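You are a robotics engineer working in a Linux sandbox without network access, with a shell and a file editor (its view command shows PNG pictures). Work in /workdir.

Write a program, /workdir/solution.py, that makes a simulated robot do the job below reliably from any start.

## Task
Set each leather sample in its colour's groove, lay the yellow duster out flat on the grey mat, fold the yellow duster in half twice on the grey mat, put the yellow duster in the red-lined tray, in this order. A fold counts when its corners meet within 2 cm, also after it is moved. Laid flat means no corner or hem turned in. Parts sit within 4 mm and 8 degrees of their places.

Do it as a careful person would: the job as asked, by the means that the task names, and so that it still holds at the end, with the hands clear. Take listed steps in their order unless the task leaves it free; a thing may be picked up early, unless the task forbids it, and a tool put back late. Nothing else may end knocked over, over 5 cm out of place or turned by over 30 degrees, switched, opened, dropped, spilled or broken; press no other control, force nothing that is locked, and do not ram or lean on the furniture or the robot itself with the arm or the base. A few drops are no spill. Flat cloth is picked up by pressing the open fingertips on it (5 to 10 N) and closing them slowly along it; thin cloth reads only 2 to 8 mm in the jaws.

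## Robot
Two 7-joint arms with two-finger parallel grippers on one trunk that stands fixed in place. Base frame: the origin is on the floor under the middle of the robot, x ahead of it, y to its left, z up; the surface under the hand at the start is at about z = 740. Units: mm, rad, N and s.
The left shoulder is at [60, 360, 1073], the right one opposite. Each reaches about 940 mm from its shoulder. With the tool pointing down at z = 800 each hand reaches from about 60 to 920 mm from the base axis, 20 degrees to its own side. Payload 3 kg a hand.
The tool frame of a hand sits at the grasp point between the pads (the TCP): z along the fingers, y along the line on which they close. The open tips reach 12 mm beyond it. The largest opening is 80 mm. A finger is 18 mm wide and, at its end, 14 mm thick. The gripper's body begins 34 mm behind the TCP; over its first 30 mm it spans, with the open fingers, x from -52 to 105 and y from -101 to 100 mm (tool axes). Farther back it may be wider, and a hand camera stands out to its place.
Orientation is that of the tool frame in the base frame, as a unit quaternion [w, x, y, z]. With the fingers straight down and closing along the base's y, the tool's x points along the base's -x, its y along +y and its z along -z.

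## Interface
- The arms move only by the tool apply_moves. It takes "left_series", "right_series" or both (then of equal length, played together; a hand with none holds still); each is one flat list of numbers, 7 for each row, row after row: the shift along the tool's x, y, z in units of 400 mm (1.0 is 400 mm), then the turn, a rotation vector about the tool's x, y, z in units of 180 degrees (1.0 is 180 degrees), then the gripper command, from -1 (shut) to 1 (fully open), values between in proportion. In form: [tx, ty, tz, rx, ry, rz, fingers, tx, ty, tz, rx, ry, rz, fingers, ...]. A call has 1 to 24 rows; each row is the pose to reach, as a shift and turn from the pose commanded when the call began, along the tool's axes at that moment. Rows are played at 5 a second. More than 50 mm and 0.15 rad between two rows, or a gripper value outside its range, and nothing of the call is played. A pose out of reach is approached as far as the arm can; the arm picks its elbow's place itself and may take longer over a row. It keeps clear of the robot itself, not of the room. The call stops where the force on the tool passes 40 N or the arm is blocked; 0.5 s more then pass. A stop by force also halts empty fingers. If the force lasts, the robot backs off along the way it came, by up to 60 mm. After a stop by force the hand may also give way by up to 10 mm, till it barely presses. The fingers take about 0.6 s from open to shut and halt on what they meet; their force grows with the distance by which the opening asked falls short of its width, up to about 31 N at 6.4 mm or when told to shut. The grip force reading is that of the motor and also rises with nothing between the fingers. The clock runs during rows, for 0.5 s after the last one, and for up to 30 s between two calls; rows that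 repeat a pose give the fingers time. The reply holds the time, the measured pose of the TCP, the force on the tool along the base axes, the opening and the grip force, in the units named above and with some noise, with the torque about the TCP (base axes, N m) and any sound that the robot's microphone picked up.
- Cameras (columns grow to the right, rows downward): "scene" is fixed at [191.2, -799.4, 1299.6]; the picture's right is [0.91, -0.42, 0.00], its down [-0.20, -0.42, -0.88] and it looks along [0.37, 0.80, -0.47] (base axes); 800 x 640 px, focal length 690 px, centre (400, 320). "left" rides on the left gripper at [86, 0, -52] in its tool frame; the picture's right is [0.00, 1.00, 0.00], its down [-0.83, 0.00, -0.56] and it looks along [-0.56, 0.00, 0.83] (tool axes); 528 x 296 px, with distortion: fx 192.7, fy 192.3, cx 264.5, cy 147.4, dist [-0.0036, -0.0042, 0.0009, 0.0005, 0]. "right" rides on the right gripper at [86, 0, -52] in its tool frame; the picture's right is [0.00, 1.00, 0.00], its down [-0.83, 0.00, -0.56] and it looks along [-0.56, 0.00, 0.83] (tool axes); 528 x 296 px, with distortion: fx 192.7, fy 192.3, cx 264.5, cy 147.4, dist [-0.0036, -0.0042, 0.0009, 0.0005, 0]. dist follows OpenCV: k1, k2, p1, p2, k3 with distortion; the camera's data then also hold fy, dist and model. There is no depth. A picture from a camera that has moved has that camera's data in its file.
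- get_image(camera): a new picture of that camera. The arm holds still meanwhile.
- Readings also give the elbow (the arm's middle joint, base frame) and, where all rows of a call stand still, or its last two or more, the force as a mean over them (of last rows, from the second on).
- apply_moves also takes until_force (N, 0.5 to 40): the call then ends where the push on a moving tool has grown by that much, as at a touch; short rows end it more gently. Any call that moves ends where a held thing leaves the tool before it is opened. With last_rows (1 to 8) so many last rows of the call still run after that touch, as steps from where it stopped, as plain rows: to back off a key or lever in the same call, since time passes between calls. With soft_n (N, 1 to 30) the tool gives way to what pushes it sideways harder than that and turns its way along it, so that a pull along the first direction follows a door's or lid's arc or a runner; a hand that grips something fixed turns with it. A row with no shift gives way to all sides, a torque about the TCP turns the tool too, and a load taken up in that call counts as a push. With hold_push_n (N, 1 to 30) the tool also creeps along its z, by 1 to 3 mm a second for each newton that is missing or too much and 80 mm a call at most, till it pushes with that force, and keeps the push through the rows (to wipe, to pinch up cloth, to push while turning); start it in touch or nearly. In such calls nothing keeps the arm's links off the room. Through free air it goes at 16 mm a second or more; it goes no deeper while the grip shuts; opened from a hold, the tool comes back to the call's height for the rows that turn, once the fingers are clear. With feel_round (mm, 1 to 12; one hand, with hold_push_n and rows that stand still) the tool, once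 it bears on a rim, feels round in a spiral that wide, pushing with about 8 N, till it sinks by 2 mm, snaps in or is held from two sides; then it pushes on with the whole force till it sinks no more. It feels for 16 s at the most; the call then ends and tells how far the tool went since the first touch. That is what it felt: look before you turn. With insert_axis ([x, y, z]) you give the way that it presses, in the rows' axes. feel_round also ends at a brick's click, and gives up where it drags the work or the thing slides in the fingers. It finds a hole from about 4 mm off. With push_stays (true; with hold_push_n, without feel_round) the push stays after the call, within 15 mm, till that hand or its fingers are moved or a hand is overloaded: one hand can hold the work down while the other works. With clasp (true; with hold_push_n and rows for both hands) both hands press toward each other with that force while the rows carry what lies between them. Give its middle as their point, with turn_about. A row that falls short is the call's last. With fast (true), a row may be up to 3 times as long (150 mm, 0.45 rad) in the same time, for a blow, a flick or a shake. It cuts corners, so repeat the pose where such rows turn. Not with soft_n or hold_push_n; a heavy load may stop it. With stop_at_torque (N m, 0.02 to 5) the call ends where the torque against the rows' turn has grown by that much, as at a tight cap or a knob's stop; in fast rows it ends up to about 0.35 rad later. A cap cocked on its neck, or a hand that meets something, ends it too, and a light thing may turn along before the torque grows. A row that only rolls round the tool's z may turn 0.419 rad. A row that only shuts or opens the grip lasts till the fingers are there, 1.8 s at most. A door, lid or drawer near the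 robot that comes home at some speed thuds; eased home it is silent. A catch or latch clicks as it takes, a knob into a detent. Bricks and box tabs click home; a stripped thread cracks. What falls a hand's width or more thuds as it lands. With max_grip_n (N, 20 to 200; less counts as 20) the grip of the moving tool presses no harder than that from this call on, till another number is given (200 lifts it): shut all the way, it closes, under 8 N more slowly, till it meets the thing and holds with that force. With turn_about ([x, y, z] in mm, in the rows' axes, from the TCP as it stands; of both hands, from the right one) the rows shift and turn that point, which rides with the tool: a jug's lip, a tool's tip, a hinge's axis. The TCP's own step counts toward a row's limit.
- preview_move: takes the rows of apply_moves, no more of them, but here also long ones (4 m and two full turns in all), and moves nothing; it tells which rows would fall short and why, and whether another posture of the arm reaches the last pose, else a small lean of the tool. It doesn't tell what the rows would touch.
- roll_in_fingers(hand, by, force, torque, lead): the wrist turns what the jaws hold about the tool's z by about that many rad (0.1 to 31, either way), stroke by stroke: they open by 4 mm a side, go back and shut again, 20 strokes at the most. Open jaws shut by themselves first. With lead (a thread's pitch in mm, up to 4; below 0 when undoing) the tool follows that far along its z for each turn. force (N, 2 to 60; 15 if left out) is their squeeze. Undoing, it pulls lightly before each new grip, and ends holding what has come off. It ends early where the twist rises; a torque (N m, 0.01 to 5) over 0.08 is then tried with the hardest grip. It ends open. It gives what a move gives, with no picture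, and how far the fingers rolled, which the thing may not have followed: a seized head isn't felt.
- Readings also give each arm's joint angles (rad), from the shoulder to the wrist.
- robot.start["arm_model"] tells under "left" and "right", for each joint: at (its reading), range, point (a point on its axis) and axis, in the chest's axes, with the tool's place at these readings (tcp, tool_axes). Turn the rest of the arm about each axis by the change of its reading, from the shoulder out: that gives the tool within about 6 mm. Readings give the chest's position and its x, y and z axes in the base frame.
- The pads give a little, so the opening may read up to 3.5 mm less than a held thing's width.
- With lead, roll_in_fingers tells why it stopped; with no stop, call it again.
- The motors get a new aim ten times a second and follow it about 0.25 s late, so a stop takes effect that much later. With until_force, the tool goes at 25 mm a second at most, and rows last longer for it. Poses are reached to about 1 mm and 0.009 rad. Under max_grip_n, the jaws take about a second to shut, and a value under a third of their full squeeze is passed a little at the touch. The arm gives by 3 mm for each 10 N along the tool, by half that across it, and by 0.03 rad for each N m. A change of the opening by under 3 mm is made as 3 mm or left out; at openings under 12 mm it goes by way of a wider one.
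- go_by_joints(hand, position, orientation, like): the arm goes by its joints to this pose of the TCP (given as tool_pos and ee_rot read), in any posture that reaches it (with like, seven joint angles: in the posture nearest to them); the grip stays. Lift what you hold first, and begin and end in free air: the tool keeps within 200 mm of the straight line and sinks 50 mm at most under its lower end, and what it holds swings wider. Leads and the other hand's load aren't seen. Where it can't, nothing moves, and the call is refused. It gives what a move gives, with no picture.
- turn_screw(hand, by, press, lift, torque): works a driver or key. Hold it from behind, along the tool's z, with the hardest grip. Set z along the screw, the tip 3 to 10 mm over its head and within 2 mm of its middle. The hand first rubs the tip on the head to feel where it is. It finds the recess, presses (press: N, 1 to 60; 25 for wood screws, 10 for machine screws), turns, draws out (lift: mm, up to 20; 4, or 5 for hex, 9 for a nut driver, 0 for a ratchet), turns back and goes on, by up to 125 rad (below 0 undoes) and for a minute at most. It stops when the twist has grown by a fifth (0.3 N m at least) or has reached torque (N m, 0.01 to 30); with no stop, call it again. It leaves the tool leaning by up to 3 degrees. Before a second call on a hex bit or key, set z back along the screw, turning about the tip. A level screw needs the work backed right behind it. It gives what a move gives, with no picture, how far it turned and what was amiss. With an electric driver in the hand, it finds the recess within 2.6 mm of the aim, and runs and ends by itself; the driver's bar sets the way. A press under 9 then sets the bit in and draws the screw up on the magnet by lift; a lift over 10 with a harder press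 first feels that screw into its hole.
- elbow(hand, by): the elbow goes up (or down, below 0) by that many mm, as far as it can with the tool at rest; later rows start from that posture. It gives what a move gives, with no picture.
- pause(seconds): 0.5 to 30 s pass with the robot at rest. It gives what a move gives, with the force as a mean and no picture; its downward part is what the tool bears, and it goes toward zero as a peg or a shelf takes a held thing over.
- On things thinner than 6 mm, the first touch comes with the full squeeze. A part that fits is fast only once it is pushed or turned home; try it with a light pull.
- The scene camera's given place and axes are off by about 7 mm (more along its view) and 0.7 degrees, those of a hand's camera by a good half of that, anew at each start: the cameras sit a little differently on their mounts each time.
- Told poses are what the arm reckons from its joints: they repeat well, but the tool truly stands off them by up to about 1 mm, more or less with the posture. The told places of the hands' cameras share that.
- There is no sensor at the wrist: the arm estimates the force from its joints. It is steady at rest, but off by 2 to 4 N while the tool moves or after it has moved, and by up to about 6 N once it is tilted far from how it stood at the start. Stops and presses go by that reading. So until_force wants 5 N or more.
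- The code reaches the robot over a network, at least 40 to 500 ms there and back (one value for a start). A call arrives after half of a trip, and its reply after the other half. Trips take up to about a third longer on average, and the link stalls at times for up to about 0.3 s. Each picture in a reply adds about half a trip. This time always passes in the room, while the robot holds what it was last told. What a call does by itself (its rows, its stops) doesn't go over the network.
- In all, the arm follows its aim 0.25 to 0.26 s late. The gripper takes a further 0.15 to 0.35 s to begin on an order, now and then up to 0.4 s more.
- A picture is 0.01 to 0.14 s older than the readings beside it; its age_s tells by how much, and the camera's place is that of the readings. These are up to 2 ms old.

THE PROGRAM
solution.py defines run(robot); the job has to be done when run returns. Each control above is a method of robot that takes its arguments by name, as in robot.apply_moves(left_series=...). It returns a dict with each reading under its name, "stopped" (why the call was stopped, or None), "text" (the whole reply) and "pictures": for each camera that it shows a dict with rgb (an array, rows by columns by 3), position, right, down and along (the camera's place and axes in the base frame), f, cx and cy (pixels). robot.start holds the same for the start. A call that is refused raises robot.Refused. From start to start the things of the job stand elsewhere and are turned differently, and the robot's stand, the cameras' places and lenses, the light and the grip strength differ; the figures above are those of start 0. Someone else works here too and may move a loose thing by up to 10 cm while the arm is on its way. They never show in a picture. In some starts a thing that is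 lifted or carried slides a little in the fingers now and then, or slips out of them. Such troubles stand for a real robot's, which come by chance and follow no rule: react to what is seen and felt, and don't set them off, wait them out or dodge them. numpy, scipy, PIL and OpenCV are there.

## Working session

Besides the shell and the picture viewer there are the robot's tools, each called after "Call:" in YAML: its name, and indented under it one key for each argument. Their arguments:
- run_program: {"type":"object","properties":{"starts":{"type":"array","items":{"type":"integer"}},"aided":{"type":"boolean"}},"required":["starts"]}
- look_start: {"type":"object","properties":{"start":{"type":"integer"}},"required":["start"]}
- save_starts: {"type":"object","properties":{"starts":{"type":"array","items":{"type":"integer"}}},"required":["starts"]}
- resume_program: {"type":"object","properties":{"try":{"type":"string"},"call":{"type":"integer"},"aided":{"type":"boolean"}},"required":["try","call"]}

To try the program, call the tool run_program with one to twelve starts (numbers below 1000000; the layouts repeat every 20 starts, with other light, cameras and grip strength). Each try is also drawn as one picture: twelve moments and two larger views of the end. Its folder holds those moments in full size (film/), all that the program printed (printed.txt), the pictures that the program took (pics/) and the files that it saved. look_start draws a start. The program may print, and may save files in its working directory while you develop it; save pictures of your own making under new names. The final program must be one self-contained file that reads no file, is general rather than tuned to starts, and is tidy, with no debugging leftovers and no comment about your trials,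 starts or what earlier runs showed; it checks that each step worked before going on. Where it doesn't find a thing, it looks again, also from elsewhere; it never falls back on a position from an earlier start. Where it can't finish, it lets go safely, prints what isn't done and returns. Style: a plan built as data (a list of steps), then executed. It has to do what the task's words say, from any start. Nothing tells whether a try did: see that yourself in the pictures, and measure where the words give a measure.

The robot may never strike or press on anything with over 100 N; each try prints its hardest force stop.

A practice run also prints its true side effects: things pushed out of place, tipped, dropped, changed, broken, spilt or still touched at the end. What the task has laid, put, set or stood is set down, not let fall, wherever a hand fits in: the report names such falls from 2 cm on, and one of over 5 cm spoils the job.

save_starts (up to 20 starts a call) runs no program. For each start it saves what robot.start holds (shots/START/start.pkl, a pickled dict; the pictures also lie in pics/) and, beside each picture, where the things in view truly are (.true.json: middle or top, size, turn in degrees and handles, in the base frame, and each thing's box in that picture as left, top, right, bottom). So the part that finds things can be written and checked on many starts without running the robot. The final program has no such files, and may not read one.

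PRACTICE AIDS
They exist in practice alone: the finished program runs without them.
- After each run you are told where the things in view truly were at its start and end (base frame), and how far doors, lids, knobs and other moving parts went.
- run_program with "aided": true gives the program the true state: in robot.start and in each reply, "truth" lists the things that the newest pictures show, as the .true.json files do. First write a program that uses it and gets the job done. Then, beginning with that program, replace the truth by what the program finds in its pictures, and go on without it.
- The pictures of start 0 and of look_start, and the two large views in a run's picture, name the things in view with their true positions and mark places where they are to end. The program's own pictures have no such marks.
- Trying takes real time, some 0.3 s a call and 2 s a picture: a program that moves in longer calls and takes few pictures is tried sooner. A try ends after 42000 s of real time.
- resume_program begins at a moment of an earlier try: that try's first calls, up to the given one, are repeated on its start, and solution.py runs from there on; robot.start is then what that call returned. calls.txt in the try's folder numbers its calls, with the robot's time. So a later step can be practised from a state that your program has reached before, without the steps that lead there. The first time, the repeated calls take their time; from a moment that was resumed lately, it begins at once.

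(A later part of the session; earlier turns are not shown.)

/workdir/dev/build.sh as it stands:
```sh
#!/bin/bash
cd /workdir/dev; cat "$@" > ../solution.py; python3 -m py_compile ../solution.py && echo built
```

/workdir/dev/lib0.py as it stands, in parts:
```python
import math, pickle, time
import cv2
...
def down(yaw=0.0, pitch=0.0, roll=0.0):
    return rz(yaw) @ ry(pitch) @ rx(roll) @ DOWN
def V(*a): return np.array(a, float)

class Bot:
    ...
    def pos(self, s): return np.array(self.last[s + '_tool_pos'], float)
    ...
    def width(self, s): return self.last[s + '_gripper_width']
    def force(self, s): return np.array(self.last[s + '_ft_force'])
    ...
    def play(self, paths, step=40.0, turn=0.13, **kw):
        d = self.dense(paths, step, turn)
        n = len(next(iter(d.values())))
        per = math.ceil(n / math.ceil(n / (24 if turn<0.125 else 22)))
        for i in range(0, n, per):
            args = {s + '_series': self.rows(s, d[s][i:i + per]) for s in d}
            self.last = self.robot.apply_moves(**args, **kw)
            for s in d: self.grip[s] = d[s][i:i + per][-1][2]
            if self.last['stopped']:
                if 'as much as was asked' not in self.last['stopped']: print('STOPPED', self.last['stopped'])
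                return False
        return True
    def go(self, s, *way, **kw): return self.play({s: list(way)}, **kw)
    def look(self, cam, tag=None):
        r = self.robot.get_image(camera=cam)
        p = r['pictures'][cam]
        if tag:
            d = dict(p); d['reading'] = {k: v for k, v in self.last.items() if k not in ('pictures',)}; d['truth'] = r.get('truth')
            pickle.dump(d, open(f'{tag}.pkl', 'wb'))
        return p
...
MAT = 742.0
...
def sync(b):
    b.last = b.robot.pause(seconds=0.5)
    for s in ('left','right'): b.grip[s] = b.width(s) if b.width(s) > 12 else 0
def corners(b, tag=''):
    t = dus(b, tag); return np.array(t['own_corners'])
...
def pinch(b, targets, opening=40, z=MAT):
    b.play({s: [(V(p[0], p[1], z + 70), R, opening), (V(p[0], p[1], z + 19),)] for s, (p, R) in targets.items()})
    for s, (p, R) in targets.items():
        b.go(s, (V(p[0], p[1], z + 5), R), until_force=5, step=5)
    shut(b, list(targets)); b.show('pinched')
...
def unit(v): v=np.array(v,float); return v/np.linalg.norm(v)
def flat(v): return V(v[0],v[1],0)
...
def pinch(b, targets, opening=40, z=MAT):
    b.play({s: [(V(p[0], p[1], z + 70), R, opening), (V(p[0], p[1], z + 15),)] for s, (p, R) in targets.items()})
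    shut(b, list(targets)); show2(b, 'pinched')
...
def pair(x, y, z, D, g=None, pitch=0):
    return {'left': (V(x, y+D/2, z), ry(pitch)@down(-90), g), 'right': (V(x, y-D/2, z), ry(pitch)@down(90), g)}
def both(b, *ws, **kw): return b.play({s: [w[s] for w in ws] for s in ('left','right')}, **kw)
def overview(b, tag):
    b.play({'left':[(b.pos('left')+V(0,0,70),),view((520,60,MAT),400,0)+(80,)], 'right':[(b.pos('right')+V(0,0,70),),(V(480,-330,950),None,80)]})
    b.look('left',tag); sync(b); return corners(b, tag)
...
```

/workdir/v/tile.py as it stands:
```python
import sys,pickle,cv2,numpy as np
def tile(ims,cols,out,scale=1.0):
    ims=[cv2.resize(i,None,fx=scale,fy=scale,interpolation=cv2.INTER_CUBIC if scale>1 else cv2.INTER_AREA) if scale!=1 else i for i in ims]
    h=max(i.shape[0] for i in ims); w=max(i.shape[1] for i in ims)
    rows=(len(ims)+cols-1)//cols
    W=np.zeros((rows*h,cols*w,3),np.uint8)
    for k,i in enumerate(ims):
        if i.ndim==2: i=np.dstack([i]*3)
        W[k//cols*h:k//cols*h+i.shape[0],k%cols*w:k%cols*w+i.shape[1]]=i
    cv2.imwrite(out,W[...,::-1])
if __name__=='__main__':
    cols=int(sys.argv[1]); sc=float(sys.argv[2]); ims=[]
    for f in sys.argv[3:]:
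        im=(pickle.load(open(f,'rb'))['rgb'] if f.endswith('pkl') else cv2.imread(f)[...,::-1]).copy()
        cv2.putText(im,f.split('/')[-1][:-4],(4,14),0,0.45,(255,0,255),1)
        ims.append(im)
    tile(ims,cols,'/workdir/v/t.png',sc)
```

View /workdir/v/t.png

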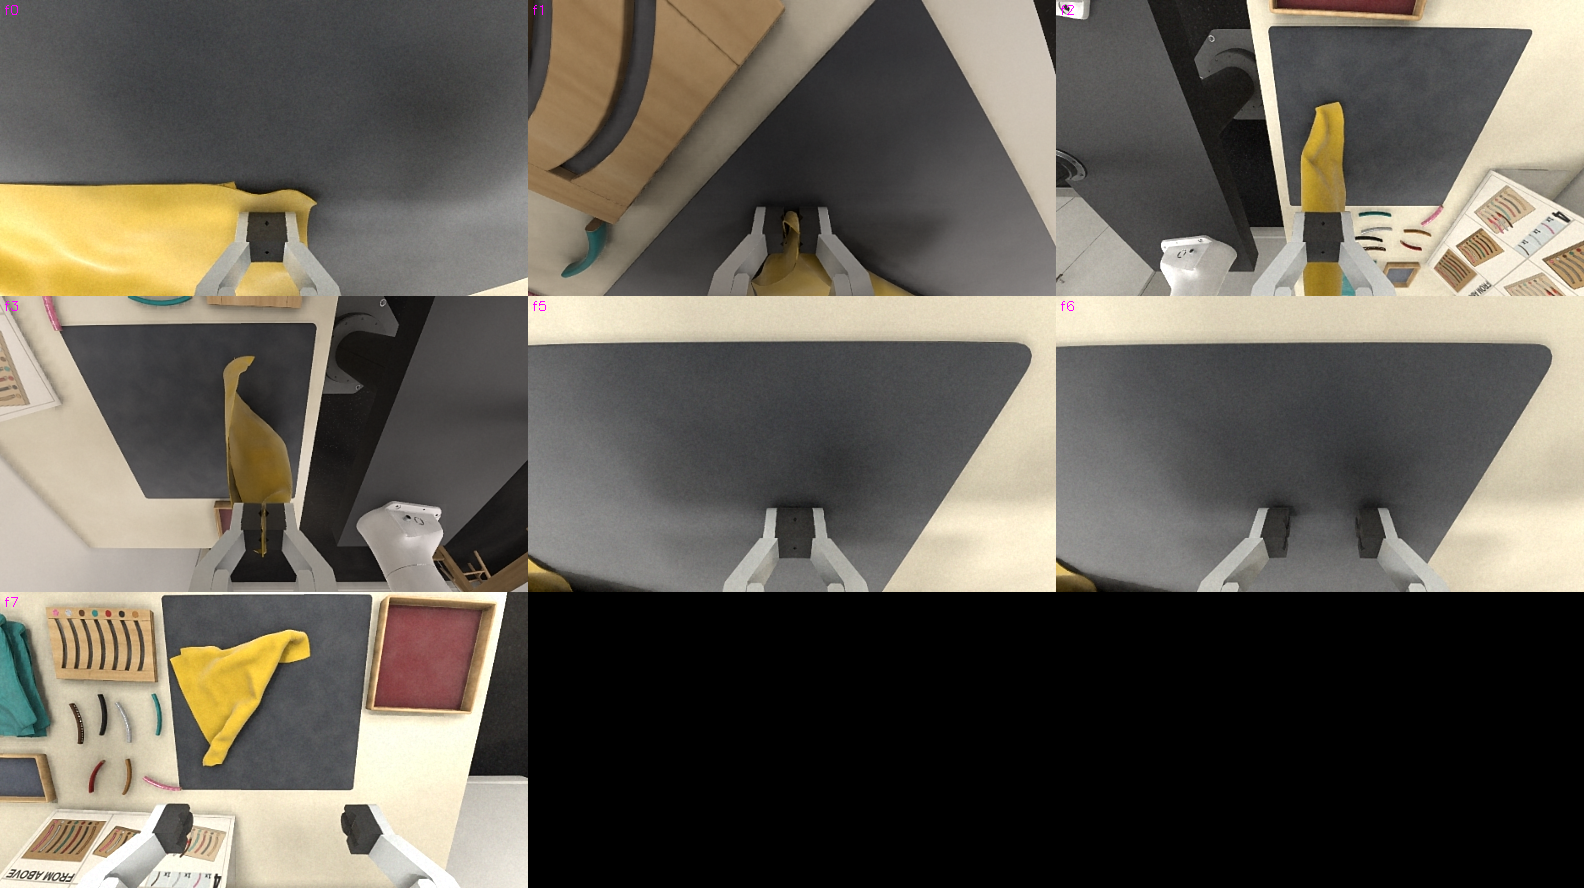

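```bash
cd /workdir/dev; cat >> lib0.py <<'E'
def yaw_for(s, out):
    a = math.degrees(math.atan2(-out[1], -out[0]))
    lo = -125 if s == 'right' else -235
    return (a - lo) % 360 + lo
E
cat > e7.py <<'E'
def run(robot):
    b = Bot(robot); sync(b); t0=time.time()
    b.look('left'); sync(b); c = corners(b)
    out = unit(unit(flat(c[0]-c[1]))+unit(flat(c[0]-c[3])))
    b.play({'left':[(None,None,50),(b.pos('left')+V(0,0,70),), (c[0]+V(0,0,80), down(-135))]})
    pinch(b, {'left': (c[0]-24*out, down(yaw_for('left',out)))}, opening=46, n=2); b.look('left','f0')
    D = np.linalg.norm(b.pos('left')-b.pos('right')); print('D', D)
    def pr(x,z,g=None): 
        return {'left': (V(x, 60+D/2, z), down(-135), g), 'right': (V(x, 60-D/2, z), down(135), g)}
    up = {s:(b.pos(s)+V(0,0,100),None,None) for s in ('left','right')}
    both(b, up, pr(400,1030), step=30); corners(b); b.look('left','f2'); b.look('right','f3'); b.look('scene','f4')
    both(b, pr(350,1015), pr(590,775), pr(636,765), pr(636,757), step=25); corners(b); b.look('left','f5')
    both(b, pr(636,757,45), pr(636,757,45)); b.look('left','f6'); corners(b)
    overview(b,'f7'); print(time.time()-t0)
E
./build.sh lib0.py e7.py
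```

```text
built
```

Call:
resume_program:
  try: "006_start0"
  call: 50
  aided: true

```text
start 0: the program ran to its end; ended at 125 s after 19 calls; force stops 0; side effects: none; picture: runs/009_start0/film.png
truly, at the start (base frame, mm): grooved sample board middle [410.0, -253.0, 746.0], turned -92.0 degrees; tan leather sample middle [680.0, -247.0, 745.0], turned -104.0 degrees; black leather sample middle [544.0, -278.0, 745.0], turned -98.0 degrees; red leather sample middle [678.0, -319.0, 745.0], turned 60.0 degrees; teal leather sample middle [543.0, -163.0, 745.0], turned -90.0 degrees; brown studded leather sample middle [561.0, -335.0, 745.0], turned -89.0 degrees; silver glitter leather sample middle [559.0, -234.0, 745.0], turned -80.0 degrees; pink glitter leather sample middle [698.0, -171.0, 746.0], turned 162.0 degrees; yellow duster middle [708.0, 388.0, 757.0], its own corners [[816.0, 420.0, 741.0], [794.0, 338.0, 748.0], [585.0, 387.0, 741.0], [716.0, 471.0, 742.0]], 27% lying open; grey mat top [517.0, 60.0, 742.0], turned 90.0 degrees; cloth tray top [435.0, 366.0, 744.0], turned -92.0 degrees; sample leaflet middle [863.0, -224.0, 873.0], turned -92.0 degrees; red-lined tray middle [435.0, 366.0, 752.0], turned -92.0 degrees; blue-lined tray middle [682.0, -505.0, 750.0], turned -90.0 degrees; folded teal t-shirt middle [473.0, -502.0, 771.0], turned -89.0 degrees
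truly, at the end (base frame, mm): grooved sample board middle [410.0, -253.0, 746.0], turned -92.0 degrees; tan leather sample middle [680.0, -247.0, 745.0], turned -104.0 degrees; black leather sample middle [544.0, -278.0, 745.0], turned -98.0 degrees; red leather sample middle [678.0, -319.0, 745.0], turned 60.0 degrees; teal leather sample middle [543.0, -164.0, 745.0], turned -91.0 degrees; brown studded leather sample middle [561.0, -335.0, 745.0], turned -89.0 degrees; silver glitter leather sample middle [559.0, -234.0, 745.0], turned -80.0 degrees; pink glitter leather sample middle [698.0, -171.0, 746.0], turned 162.0 degrees; yellow duster middle [510.0, 60.0, 745.0], its own corners [[658.0, 192.0, 745.0], [618.0, -69.0, 743.0], [366.0, -83.0, 743.0], [376.0, 211.0, 743.0]], 88% lying open; grey mat top [517.0, 60.0, 742.0], turned 90.0 degrees; cloth tray top [435.0, 366.0, 744.0], turned -92.0 degrees; folded teal t-shirt middle [473.0, -502.0, 771.0], turned -89.0 degrees; folded teal t-shirt middle [476.0, -498.0, 750.0], turned -91.0 degrees; blue-lined tray middle [682.0, -505.0, 750.0], turned -90.0 degrees; sample leaflet middle [863.0, -224.0, 873.0], turned -92.0 degrees
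 T ([[619.0, 66.0, 748.0], [420.0, -121.0, 743.0], [599.0, 94.0, 743.0], [433.0, 259.0, 777.0]], 0.48, 777.0)
left touch [595.4  66.8 755.6] [0.2 0.2 1.1] [0.7 0.8 1.8]
left shut 107.6 [596.5  66.8 755.2] [1.  1.3 7.4] 2.1 31.0
D 247.93230931042447
 T ([[417.0, 199.0, 1015.0], [413.0, -76.0, 1003.0], [392.0, -68.0, 756.0], [353.0, 212.0, 773.0]], 0.16, 1025.0)
 T ([[652.0, 198.0, 747.0], [617.0, -71.0, 742.0], [366.0, -83.0, 743.0], [376.0, 211.0, 743.0]], 0.86, 762.0)
 T ([[658.0, 192.0, 745.0], [618.0, -69.0, 743.0], [366.0, -83.0, 743.0], [376.0, 211.0, 743.0]], 0.88, 761.0)
f7 T ([[658.0, 192.0, 745.0], [618.0, -69.0, 743.0], [366.0, -83.0, 743.0], [376.0, 211.0, 743.0]], 0.88, 762.0)
93.06294465065002
```

```bash
cd /workdir; python3 v/tile.py 3 1 runs/009_start0/f[0-35-7].pkl;  tail -n +51 runs/009_start0/calls.txt | tr '\n' ';'
```

```text
51 96.1 s pause;52 96.2 s get_image;53 97.5 s pause;54 101.0 s apply_moves;55 103.4 s apply_moves;56 104.7 s apply_moves;57 107.6 s apply_moves;58 107.7 s get_image;59 111.3 s apply_moves;60 111.5 s get_image;61 111.7 s get_image;62 111.9 s get_image;63 116.8 s apply_moves;64 117.0 s get_image;65 118.6 s apply_moves;66 118.8 s get_image;67 123.7 s apply_moves;68 123.9 s get_image;69 125.1 s pause;
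```

View /workdir/v/t.png

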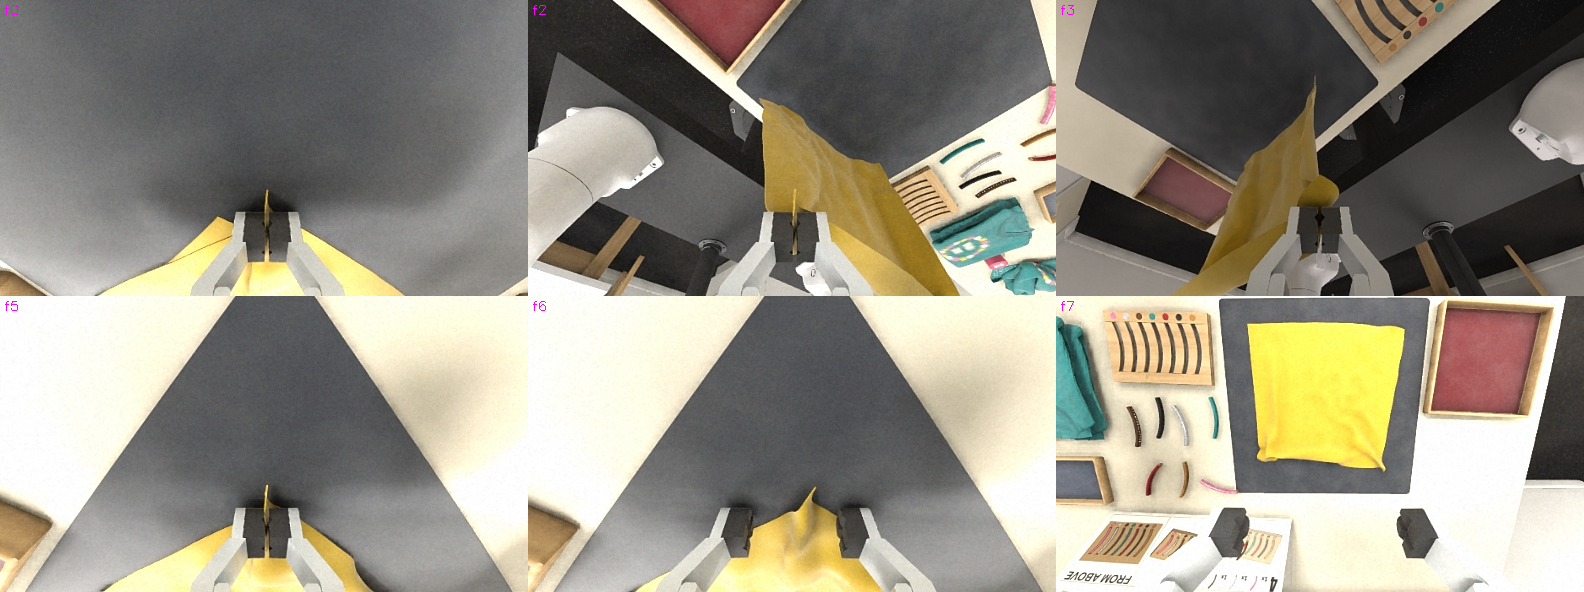

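```bash
cd /workdir/dev; cat > e8.py <<'E'
def trial(b, s, P, e, n, a, d, opening, tag, push=7, nn=2, lean=0):
    # e: along the edge toward the other corner, n: into the cloth
    R = Rot.from_rotvec(np.cross(n, V(0,0,1))*math.radians(lean)).as_matrix() @ down(yaw_for(s, -e))
    p = flat(P) + a*e + d*n
    b.go(s, (p+V(0,0,MAT+60), R, opening), (p+V(0,0,MAT+19),))
    b.go(s, (p+V(0,0,MAT+7), R), until_force=5, step=4)
    q = b.pos(s)
    b.go(s, *[(q, R, x) for x in [opening] + list(np.linspace(opening, 0, nn + 1)[1:])], hold_push_n=push)
    print(tag, (a,d,opening,push,lean), b.last['time_s'], b.pos(s), b.force(s), 'w', b.width(s), b.last[s+'_grasp_force']); q=b.pos(s)
    b.look(s, tag+'a')
    b.go(s, (q+V(0,0,40)+n*5,R)); b.look(s, tag+'b'); print('   w', b.width(s)); corners(b)
    b.go(s, (q+V(0,0,8)-n*8,R),(q+V(0,0,2)-n*8,R),(None,None,opening),(q+V(0,0,50)-n*8,R)); b.look(s, tag+'c'); return corners(b)
def run(robot):
    b = Bot(robot); sync(b); t0=time.time()
    b.look('left'); sync(b); c = corners(b)
    e = unit(flat(c[3]-c[2])); n = V(e[1],-e[0],0)
    b.play({'left':[(V(420,260,850),down(-90))], 'right':[(V(420,-200,850),down(90))]})
    c = trial(b,'left',c[3],-e,n,20,10,40,'g0')
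    c = trial(b,'right',c[2],e,n,20,26,36,'g1')
    c = trial(b,'left',c[3],-e,n,80,20,50,'g2')
    b.go('left',(V(420,260,850),))
    c = trial(b,'right',c[2],e,n,80,4,40,'g3')
    overview(b,'g4'); print(time.time()-t0)
E
./build.sh lib0.py e8.py
```

```text
built
```

Call:
resume_program:
  try: "009_start0"
  call: 69
  aided: true

```text
start 0: the program ran to its end; ended at 181 s after 40 calls; force stops 2, the hardest at 78 N; side effects: none; picture: runs/010_start0/film.png
truly, at the start (base frame, mm): grooved sample board middle [410.0, -253.0, 746.0], turned -92.0 degrees; tan leather sample middle [680.0, -247.0, 745.0], turned -104.0 degrees; black leather sample middle [544.0, -278.0, 745.0], turned -98.0 degrees; red leather sample middle [678.0, -319.0, 745.0], turned 60.0 degrees; teal leather sample middle [543.0, -163.0, 745.0], turned -90.0 degrees; brown studded leather sample middle [561.0, -335.0, 745.0], turned -89.0 degrees; silver glitter leather sample middle [559.0, -234.0, 745.0], turned -80.0 degrees; pink glitter leather sample middle [698.0, -171.0, 746.0], turned 162.0 degrees; yellow duster middle [708.0, 388.0, 757.0], its own corners [[816.0, 420.0, 741.0], [794.0, 338.0, 748.0], [585.0, 387.0, 741.0], [716.0, 471.0, 742.0]], 27% lying open; grey mat top [517.0, 60.0, 742.0], turned 90.0 degrees; cloth tray top [435.0, 366.0, 744.0], turned -92.0 degrees; sample leaflet middle [863.0, -224.0, 873.0], turned -92.0 degrees; red-lined tray middle [435.0, 366.0, 752.0], turned -92.0 degrees; blue-lined tray middle [682.0, -505.0, 750.0], turned -90.0 degrees; folded teal t-shirt middle [473.0, -502.0, 771.0], turned -89.0 degrees
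truly, at the end (base frame, mm): grooved sample board middle [410.0, -253.0, 746.0], turned -92.0 degrees; tan leather sample middle [680.0, -247.0, 745.0], turned -104.0 degrees; black leather sample middle [544.0, -278.0, 745.0], turned -98.0 degrees; red leather sample middle [678.0, -319.0, 745.0], turned 60.0 degrees; teal leather sample middle [543.0, -164.0, 745.0], turned -91.0 degrees; brown studded leather sample middle [561.0, -335.0, 745.0], turned -89.0 degrees; silver glitter leather sample middle [559.0, -234.0, 745.0], turned -80.0 degrees; pink glitter leather sample middle [698.0, -171.0, 746.0], turned 162.0 degrees; yellow duster middle [479.0, 69.0, 745.0], its own corners [[631.0, 206.0, 746.0], [617.0, -72.0, 743.0], [330.0, -55.0, 743.0], [342.0, 198.0, 743.0]], 90% lying open; grey mat top [517.0, 60.0, 742.0], turned 90.0 degrees; cloth tray top [435.0, 366.0, 744.0], turned -92.0 degrees; folded teal t-shirt middle [473.0, -502.0, 771.0], turned -89.0 degrees; folded teal t-shirt middle [476.0, -498.0, 750.0], turned -91.0 degrees; blue-lined tray middle [682.0, -505.0, 750.0], turned -90.0 degrees; sample leaflet middle [863.0, -224.0, 873.0], turned -92.0 degrees
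 T ([[658.0, 192.0, 745.0], [618.0, -69.0, 743.0], [366.0, -83.0, 743.0], [376.0, 211.0, 743.0]], 0.88, 762.0)
STOPPED stopped in row 3 (left hand): the force on the tool passed its limit at 56 N (the readings are from after the stop); the commanded pose is now the measured one
g0 (20, 10, 40, 7, 0) 136.9 [385.5 191.3 755.8] [0.2 0.6 1. ] w 1.9 4.9
   w 1.9
 T ([[657.0, 198.0, 743.0], [619.0, -69.0, 743.0], [360.0, -76.0, 743.0], [392.0, 209.0, 794.0]], 0.87, 794.0)
 T ([[657.0, 198.0, 743.0], [619.0, -69.0, 743.0], [360.0, -77.0, 743.0], [366.0, 211.0, 745.0]], 0.9, 761.0)
STOPPED stopped in row 2 (right hand): the force on the tool passed its limit at 78 N (the readings are from after the stop); the commanded pose is now the measured one
g1 (20, 26, 36, 7, 0) 146.2 [386.5 -58.4 755.6] [-1.4 -1.2  2.1] w 17.0 0.1
   w 0.0
 T ([[657.0, 198.0, 743.0], [618.0, -69.0, 743.0], [367.0, -76.0, 743.0], [366.0, 211.0, 745.0]], 0.91, 760.0)
 T ([[657.0, 198.0, 743.0], [618.0, -69.0, 743.0], [367.0, -76.0, 743.0], [366.0, 211.0, 745.0]], 0.91, 760.0)
g2 (80, 20, 50, 7, 0) 156.9 [383.8 129.5 756.9] [ 1.3 -0.8  8.8] w 8.8 29.1
   w 2.4
 T ([[640.0, 204.0, 743.0], [616.0, -69.0, 742.0], [344.0, -61.0, 743.0], [359.0, 181.0, 749.0]], 0.87, 790.0)
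 T ([[631.0, 206.0, 745.0], [616.0, -69.0, 743.0], [343.0, -69.0, 743.0], [350.0, 192.0, 742.0]], 0.9, 761.0)
g3 (80, 4, 40, 7, 0) 171.6 [350.8  11.  755.3] [ 1.3 -0.6  6.6] w 2.2 4.3
   w 1.9
 T ([[631.0, 206.0, 746.0], [617.0, -72.0, 743.0], [332.0, -46.0, 743.0], [343.0, 198.0, 743.0]], 0.89, 790.0)
 T ([[631.0, 206.0, 746.0], [617.0, -72.0, 743.0], [330.0, -55.0, 743.0], [342.0, 198.0, 743.0]], 0.9, 761.0)
g4 T ([[631.0, 206.0, 746.0], [617.0, -72.0, 743.0], [330.0, -55.0, 743.0], [342.0, 198.0, 743.0]], 0.9, 761.0)
107.28932237625122
```

```bash
cd /workdir; python3 v/tile.py 3 1 runs/010_start0/g*.pkl
```

```text
(no output)
```

View /workdir/v/t.png

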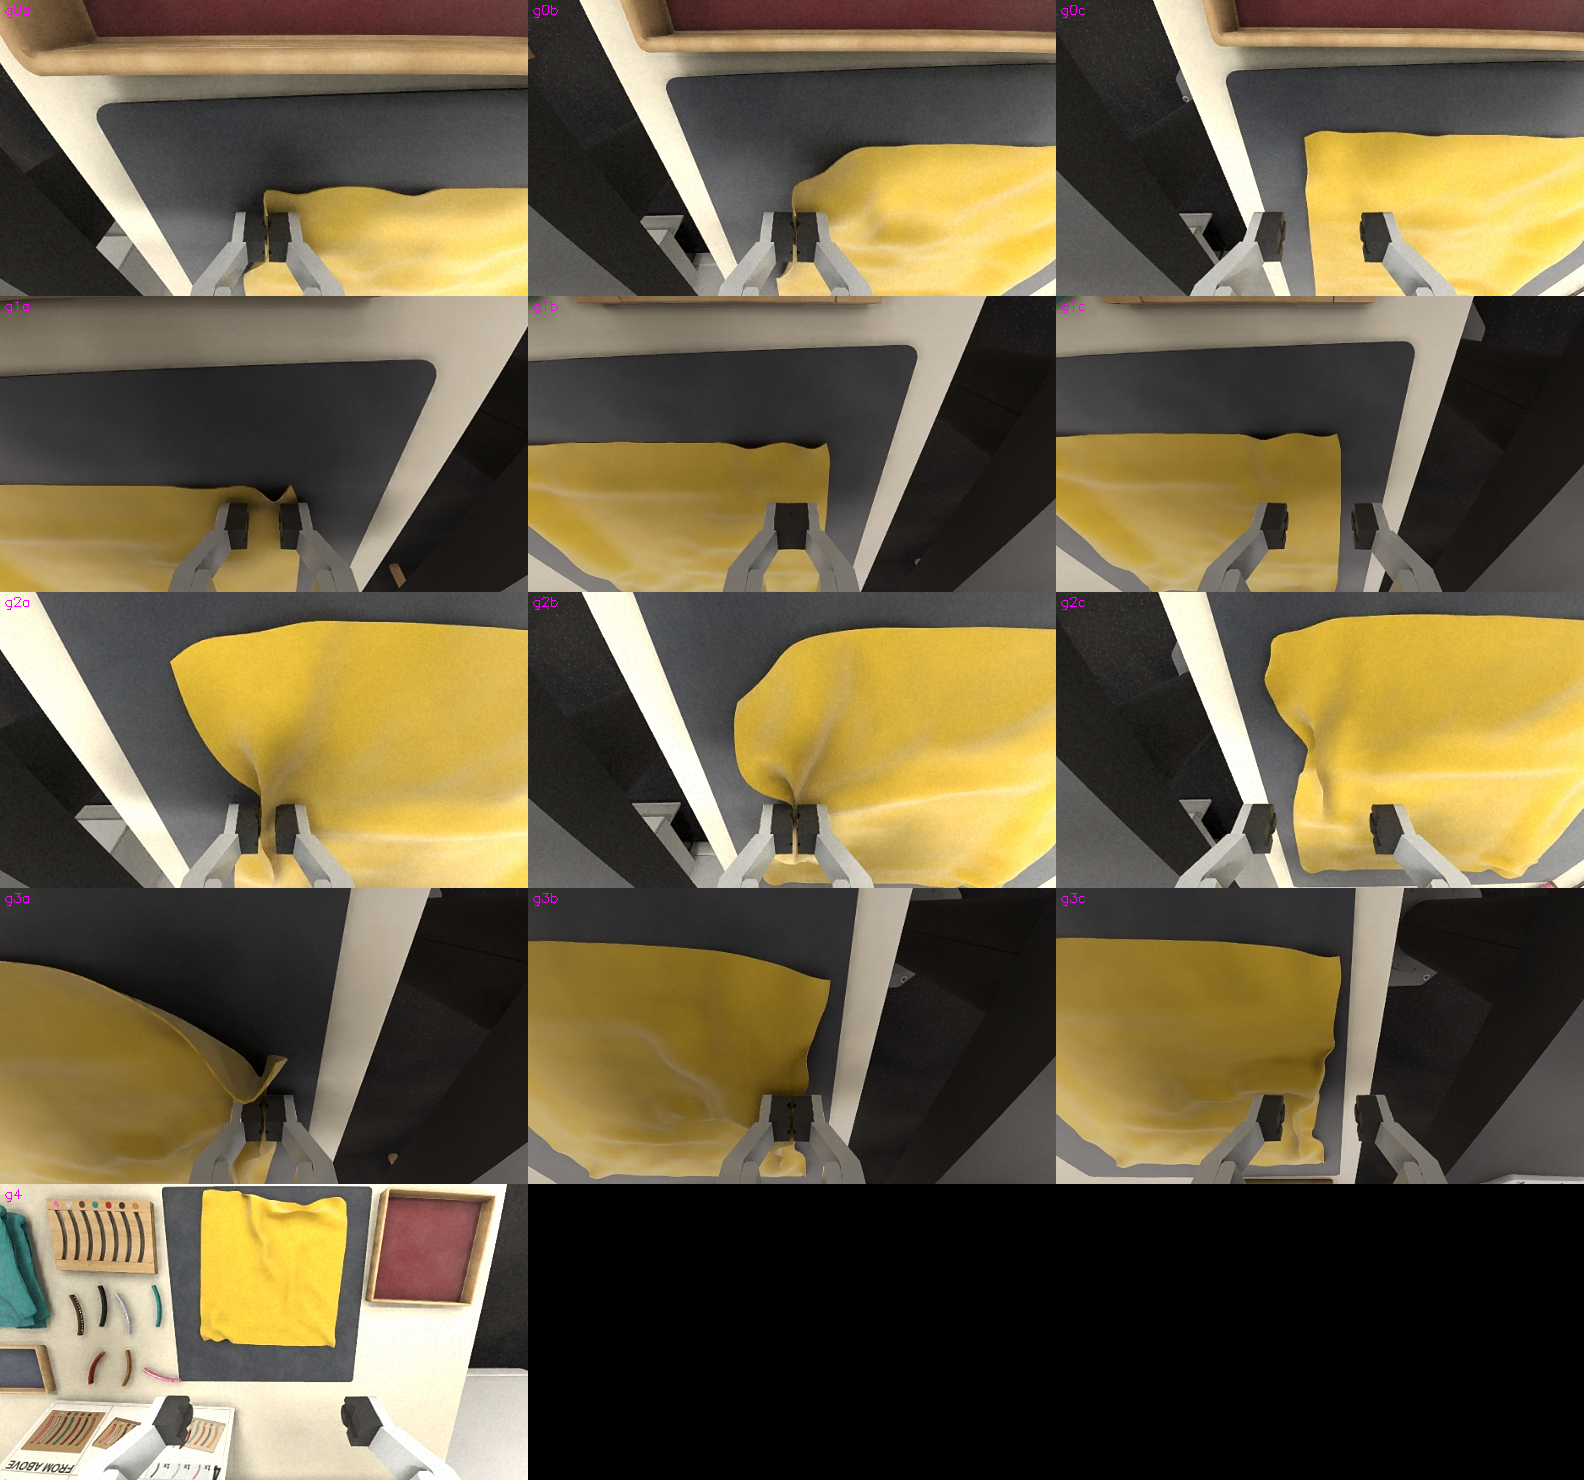

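```bash
cd /workdir/dev; cat > e9.py <<'E'
def close(b, s, R, n, opening, mode):
    q = b.pos(s)
    if mode == 1:
        b.go(s, (q, R, opening), (q, R, 0), (q, R, 0), hold_push_n=6, max_grip_n=20)
    elif mode == 2:
        ws = np.arange(opening, -4, -4.0).clip(0)
        b.go(s, (q,R,opening), *[(q + n*(opening-w)/2*0.7, R, w) for w in ws[1:]], hold_push_n=6, max_grip_n=200)
    elif mode == 3:
        q = q - V(0,0,0.5)
        ws = np.arange(opening, -4, -4.0).clip(0)
        b.go(s, *[(q + n*(opening-w)/2*0.7 + V(0,0,max(0,(16-w)/4*1.5)), R, w) for w in ws[1:]], max_grip_n=200)
def trial(b, s, P, e, n, a, d, opening, tag, mode):
    R = down(yaw_for(s, -e))
    p = flat(P) + a*e + d*n
    b.go(s, (V(*b.pos(s)[:2],MAT+50),), (p+V(0,0,MAT+50), R, opening), (p+V(0,0,MAT+18),))
    b.go(s, (p+V(0,0,MAT+7), R), until_force=5, step=4); z=b.pos(s)[2]; t=b.last['time_s']
    close(b, s, R, n, opening, mode)
    q=b.pos(s); w=b.width(s); f=b.force(s); g=b.last[s+'_grasp_force']; t=b.last['time_s']-t
    b.go(s, (q+V(0,0,25),R,0), step=15); b.look(s, tag)
    print(tag, 'mode', mode, 'a', a, 'touch', z, 'dt %.1f'%t, q[2], f, 'w', w, g, '->', b.width(s), b.last[s+'_grasp_force'])
    b.go(s, (q+V(0,0,8)-n*10,R),(q+V(0,0,3)-n*12,R),(None,None,opening),(q+V(0,0,50)-n*12,R))
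def run(robot):
    b = Bot(robot); sync(b); t0=time.time()
    b.look('left'); sync(b); c = corners(b)
    e = unit(flat(c[3]-c[2])); n = V(e[1],-e[0],0)
    b.play({'left':[(V(420,300,850),down(-90))], 'right':[(V(420,-200,850),down(90))]})
    k=0
    for a,mode in ((20,2),(65,1),(110,3),(155,2)):
        trial(b,'right',c[2],e,n,a,12,44,f'h{k:02d}',mode); k+=1
    b.go('right',(V(420,-200,850),))
    for a,mode in ((20,3),(65,1),(105,2)):
        trial(b,'left',c[3],-e,n,a,12,44,f'h{k:02d}',mode); k+=1
    b.look('left'); sync(b); c = corners(b)
    for a,mode in ((70,3),(120,1),(170,2)):
        trial(b,'left',c[3],unit(flat(c[0]-c[3])),-e,a,12,44,f'h{k:02d}',mode); k+=1
    b.go('left',(V(420,300,850),))
    for a,mode in ((70,1),(120,3)):
        trial(b,'right',c[2],unit(flat(c[1]-c[2])),e,a,12,44,f'h{k:02d}',mode); k+=1
    overview(b,'h99'); print(time.time()-t0)
E
./build.sh lib0.py e9.py
```

```text
built
```

Call:
resume_program:
  try: "009_start0"
  call: 69
  aided: true

```text
start 0: the program ran to its end; ended at 260 s after 83 calls; force stops 4, the hardest at 82 N; side effects: none; picture: runs/011_start0/film.png
truly, at the start (base frame, mm): grooved sample board middle [410.0, -253.0, 746.0], turned -92.0 degrees; tan leather sample middle [680.0, -247.0, 745.0], turned -104.0 degrees; black leather sample middle [544.0, -278.0, 745.0], turned -98.0 degrees; red leather sample middle [678.0, -319.0, 745.0], turned 60.0 degrees; teal leather sample middle [543.0, -163.0, 745.0], turned -90.0 degrees; brown studded leather sample middle [561.0, -335.0, 745.0], turned -89.0 degrees; silver glitter leather sample middle [559.0, -234.0, 745.0], turned -80.0 degrees; pink glitter leather sample middle [698.0, -171.0, 746.0], turned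 162.0 degrees; yellow duster middle [708.0, 388.0, 757.0], its own corners [[816.0, 420.0, 741.0], [794.0, 338.0, 748.0], [585.0, 387.0, 741.0], [716.0, 471.0, 742.0]], 27% lying open; grey mat top [517.0, 60.0, 742.0], turned 90.0 degrees; cloth tray top [435.0, 366.0, 744.0], turned -92.0 degrees; sample leaflet middle [863.0, -224.0, 873.0], turned -92.0 degrees; red-lined tray middle [435.0, 366.0, 752.0], turned -92.0 degrees; blue-lined tray middle [682.0, -505.0, 750.0], turned -90.0 degrees; folded teal t-shirt middle [473.0, -502.0, 771.0], turned -89.0 degrees
truly, at the end (base frame, mm): grooved sample board middle [410.0, -253.0, 746.0], turned -92.0 degrees; tan leather sample middle [680.0, -247.0, 745.0], turned -104.0 degrees; black leather sample middle [544.0, -278.0, 745.0], turned -98.0 degrees; red leather sample middle [678.0, -319.0, 745.0], turned 60.0 degrees; teal leather sample middle [543.0, -164.0, 745.0], turned -91.0 degrees; brown studded leather sample middle [561.0, -335.0, 745.0], turned -89.0 degrees; silver glitter leather sample middle [559.0, -234.0, 745.0], turned -80.0 degrees; pink glitter leather sample middle [698.0, -171.0, 746.0], turned 162.0 degrees; yellow duster middle [466.0, 72.0, 746.0], its own corners [[608.0, 214.0, 744.0], [581.0, -73.0, 743.0], [316.0, -63.0, 741.0], [356.0, 219.0, 743.0]], 83% lying open; grey mat top [517.0, 60.0, 742.0], turned 90.0 degrees; cloth tray top [435.0, 366.0, 744.0], turned -92.0 degrees; folded teal t-shirt middle [473.0, -502.0, 771.0], turned -89.0 degrees; folded teal t-shirt middle [476.0, -498.0, 750.0], turned -91.0 degrees; blue-lined tray middle [682.0, -505.0, 750.0], turned -90.0 degrees; sample leaflet middle [863.0, -224.0, 873.0], turned -92.0 degrees; pink tin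 middle [457.0, -705.0, 755.0], turned -90.0 degrees
 T ([[658.0, 192.0, 745.0], [618.0, -69.0, 743.0], [366.0, -83.0, 743.0], [376.0, 211.0, 743.0]], 0.88, 762.0)
h00 mode 2 a 20 touch 756.0 dt 3.1 755.5 [-1.6  0.4 -0.2] w 1.9 30.5 -> 1.9 31.2
STOPPED stopped in row 3 (right hand): the force on the tool passed its limit at 59 N (the readings are from after the stop); the commanded pose is now the measured one
h01 mode 1 a 65 touch 755.4 dt 3.6 755.9 [-1.7 -1.  -0.6] w 2.1 19.0 -> 2.1 18.7
h02 mode 3 a 110 touch 755.4 dt 2.9 761.1 [-1.8  0.1 -0.1] w 1.9 20.6 -> 1.9 20.7
h03 mode 2 a 155 touch 755.6 dt 3.1 755.4 [-6.3 -0.6  4.2] w 2.4 8.0 -> 2.2 7.0
h04 mode 3 a 20 touch 755.4 dt 2.8 760.7 [-0.3  2.  -0.2] w 2.2 12.6 -> 2.2 13.1
STOPPED stopped in row 3 (left hand): the force on the tool passed its limit at 50 N (the readings are from after the stop); the commanded pose is now the measured one
h05 mode 1 a 65 touch 755.4 dt 3.8 755.6 [0.4 0.8 1.1] w 2.2 18.6 -> 2.2 18.7
STOPPED stopped in row 3 (left hand): the force on the tool passed its limit at 82 N (the readings are from after the stop); the commanded pose is now the measured one
h06 mode 2 a 105 touch 755.4 dt 3.1 756.2 [ 0.2 -0.4  1.6] w 1.8 31.3 -> 1.8 30.8
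 T ([[628.0, 205.0, 745.0], [599.0, -75.0, 743.0], [326.0, -54.0, 743.0], [337.0, 189.0, 743.0]], 0.86, 762.0)
h07 mode 3 a 70 touch 755.7 dt 2.9 760.8 [ 0.7  1.7 -1.1] w 1.9 21.7 -> 1.9 22.0
STOPPED stopped in row 3 (left hand): the force on the tool passed its limit at 62 N (the readings are from after the stop); the commanded pose is now the measured one
h08 mode 1 a 120 touch 755.3 dt 3.4 755.3 [-0.4 -1.2  1.4] w 2.2 18.7 -> 2.2 18.8
h09 mode 2 a 170 touch 755.4 dt 3.0 755.0 [0.  4.9 7.3] w 2.1 19.3 -> 2.1 20.2
h10 mode 1 a 70 touch 755.7 dt 2.9 758.2 [-0.9 -1.7  9.6] w 3.5 26.9 -> 1.8 18.5
h11 mode 3 a 120 touch 755.4 dt 2.9 760.7 [-2.3 -1.7 -0.6] w 2.2 16.3 -> 2.2 15.8
h99 T ([[608.0, 214.0, 744.0], [581.0, -73.0, 743.0], [316.0, -63.0, 741.0], [356.0, 219.0, 743.0]], 0.83, 768.0)
298.2257091999054
```

```bash
cd /workdir; cat runs/011_start0/printed.txt; python3 v/tile.py 4 0.8 runs/011_start0/h*.pkl
```

```text
 T ([[658.0, 192.0, 745.0], [618.0, -69.0, 743.0], [366.0, -83.0, 743.0], [376.0, 211.0, 743.0]], 0.88, 762.0)
h00 mode 2 a 20 touch 756.0 dt 3.1 755.5 [-1.6  0.4 -0.2] w 1.9 30.5 -> 1.9 31.2
STOPPED stopped in row 3 (right hand): the force on the tool passed its limit at 59 N (the readings are from after the stop); the commanded pose is now the measured one
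h01 mode 1 a 65 touch 755.4 dt 3.6 755.9 [-1.7 -1.  -0.6] w 2.1 19.0 -> 2.1 18.7
h02 mode 3 a 110 touch 755.4 dt 2.9 761.1 [-1.8  0.1 -0.1] w 1.9 20.6 -> 1.9 20.7
h03 mode 2 a 155 touch 755.6 dt 3.1 755.4 [-6.3 -0.6  4.2] w 2.4 8.0 -> 2.2 7.0
h04 mode 3 a 20 touch 755.4 dt 2.8 760.7 [-0.3  2.  -0.2] w 2.2 12.6 -> 2.2 13.1
STOPPED stopped in row 3 (left hand): the force on the tool passed its limit at 50 N (the readings are from after the stop); the commanded pose is now the measured one
h05 mode 1 a 65 touch 755.4 dt 3.8 755.6 [0.4 0.8 1.1] w 2.2 18.6 -> 2.2 18.7
STOPPED stopped in row 3 (left hand): the force on the tool passed its limit at 82 N (the readings are from after the stop); the commanded pose is now the measured one
h06 mode 2 a 105 touch 755.4 dt 3.1 756.2 [ 0.2 -0.4  1.6] w 1.8 31.3 -> 1.8 30.8
 T ([[628.0, 205.0, 745.0], [599.0, -75.0, 743.0], [326.0, -54.0, 743.0], [337.0, 189.0, 743.0]], 0.86, 762.0)
h07 mode 3 a 70 touch 755.7 dt 2.9 760.8 [ 0.7  1.7 -1.1] w 1.9 21.7 -> 1.9 22.0
STOPPED stopped in row 3 (left hand): the force on the tool passed its limit at 62 N (the readings are from after the stop); the commanded pose is now the measured one
h08 mode 1 a 120 touch 755.3 dt 3.4 755.3 [-0.4 -1.2  1.4] w 2.2 18.7 -> 2.2 18.8
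h09 mode 2 a 170 touch 755.4 dt 3.0 755.0 [0.  4.9 7.3] w 2.1 19.3 -> 2.1 20.2
h10 mode 1 a 70 touch 755.7 dt 2.9 758.2 [-0.9 -1.7  9.6] w 3.5 26.9 -> 1.8 18.5
h11 mode 3 a 120 touch 755.4 dt 2.9 760.7 [-2.3 -1.7 -0.6] w 2.2 16.3 -> 2.2 15.8
h99 T ([[608.0, 214.0, 744.0], [581.0, -73.0, 743.0], [316.0, -63.0, 741.0], [356.0, 219.0, 743.0]], 0.83, 768.0)
298.2257091999054
```

View /workdir/v/t.png

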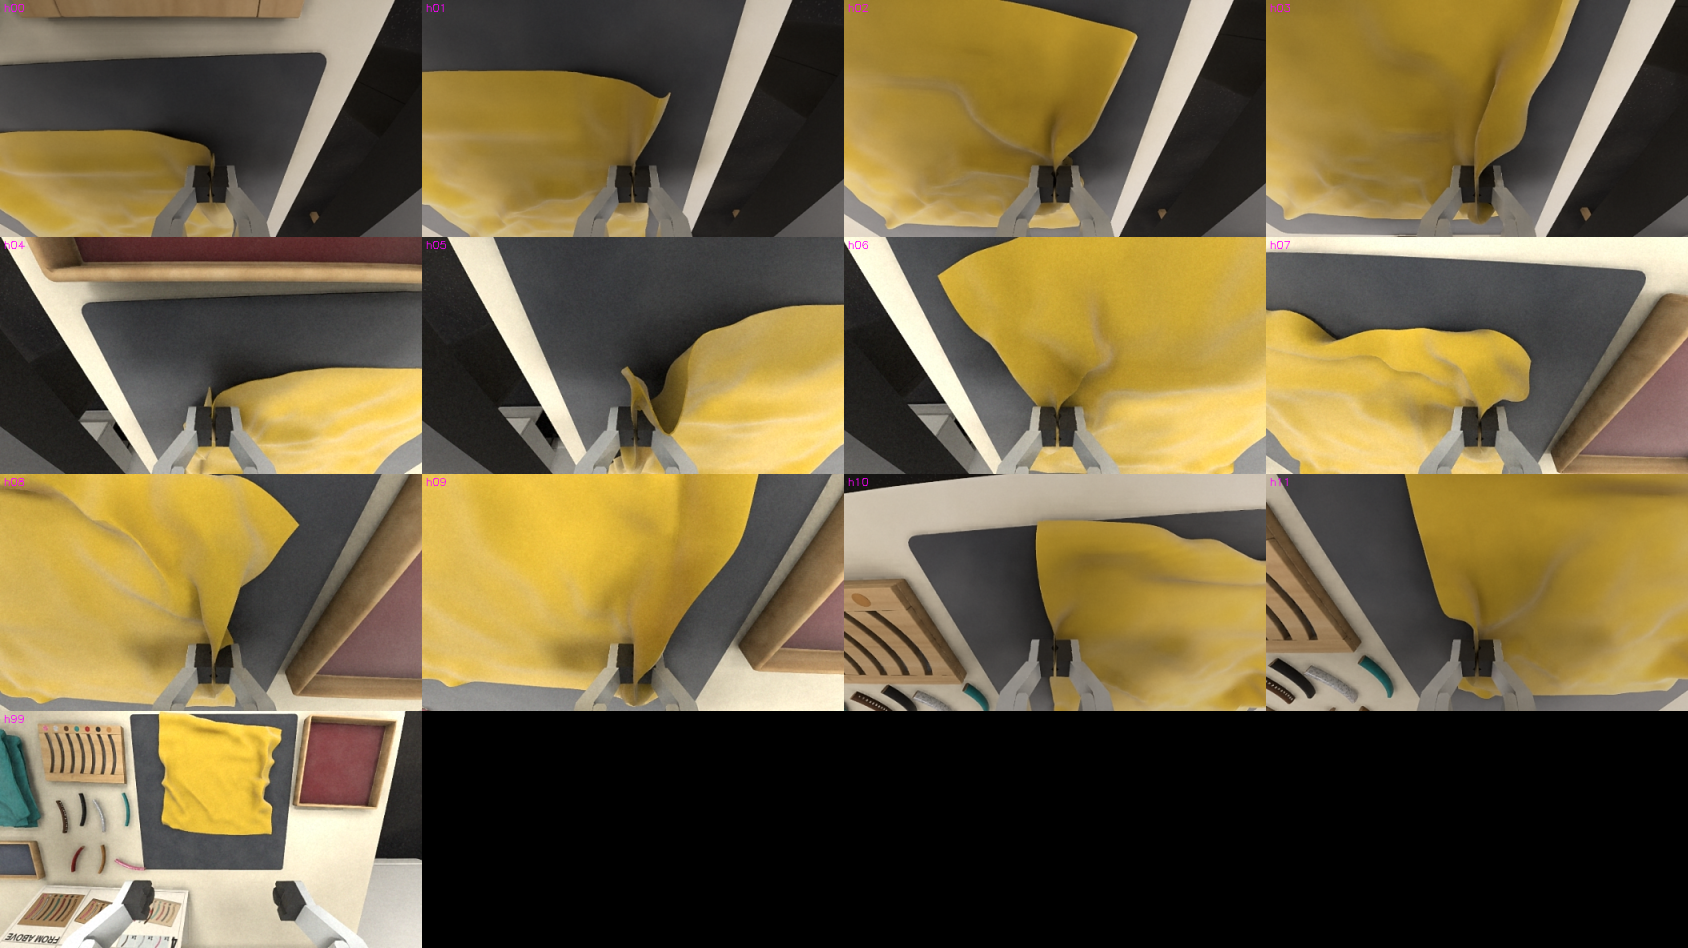

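```bash
cd /workdir/dev; sed -i "s/print('STOPPED', self.last\['stopped'\])/print('STOPPED', self.last['time_s'], [f.name+':'+str(f.lineno) for f in traceback.extract_stack()[-4:-1]], self.last['stopped'][:90])/; s/^import math, pickle, time/import math, pickle, time, traceback/" lib0.py
cat >> lib0.py <<'E'
def scoop(b, jobs, tag=None, gap=12, press=1.2, z=MAT):
    # jobs: side -> (edge point, inward normal, camera direction, hem length)
    W = {}
    for s, (P, n, out, h) in jobs.items():
        R = down(yaw_for(s, out)); o = h + gap
        W[s] = (flat(P) + n * (h - o / 2), R, o, n)
    b.play({s: [(V(*b.pos(s)[:2], max(b.pos(s)[2], z + 60)),), (p + V(0,0,z+60), R, o), (p + V(0,0,z+19),)] for s, (p, R, o, n) in W.items()})
    for s, (p, R, o, n) in W.items():
        b.go(s, (p + V(0,0,z+7), R), until_force=5, step=4); q = b.pos(s) - V(0,0,press); print(s, 'touch', b.pos(s))
        ws = list(np.arange(o, 0, -4.0)[1:]) + [0, 0]
        rows = [(q + n*(o-w)/2*0.85 + V(0,0,max(0,(14-w)/14*6.5)), R, w) for w in ws]
        if tag:
            k = sum(w >= 13 for w in ws)
            b.go(s, *rows[:k]); b.look(s, tag+s[0]+'0'); b.go(s, *[(r[0]+V(0,0,press*0),)+r[1:] for r in rows[k:]]); b.look(s, tag+s[0]+'1')
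        else: b.go(s, *rows)
        print(s, 'shut', b.pos(s), b.force(s), b.width(s), b.last[s+'_grasp_force'])
E
cat > e10.py <<'E'
def run(robot):
    b = Bot(robot); sync(b); t0=time.time()
    b.look('left'); sync(b); c = corners(b)
    e = unit(flat(c[3]-c[2])); n = V(e[1],-e[0],0)
    b.play({'left':[(V(420,260,850),down(-90))], 'right':[(V(420,-200,850),down(90))]})
    scoop(b, {'left':(c[3]-18*e,n,e,14), 'right':(c[2]+18*e,n,-e,24)}, 'i')
    D = np.linalg.norm(b.pos('left')-b.pos('right')); print('D', D)
    x0=(b.pos('left')[0]+b.pos('right')[0])/2; xf=366+145
    r=xf-x0
    arc=[pair(xf-r*math.cos(t),62,760+0.8*r*math.sin(t),D) for t in np.radians([20,45,70,90,110,135,160])]
    both(b,*arc,pair(xf+r-8,62,765,D),step=25); corners(b); b.look('left','il2'); b.look('right','ir2')
    both(b,pair(xf+r-8,62,765,D,24),pair(xf+r-8,62,765,D,24)); corners(b); b.look('left','il3'); b.look('right','ir3')
    both(b,pair(xf+r+15,62,765,D,24),pair(xf+r+15,62,810,D,24),step=12); corners(b); b.look('left','il4'); b.look('right','ir4')
    overview(b,'iz'); print(time.time()-t0)
E
./build.sh lib0.py e10.py
```

```text
built
```

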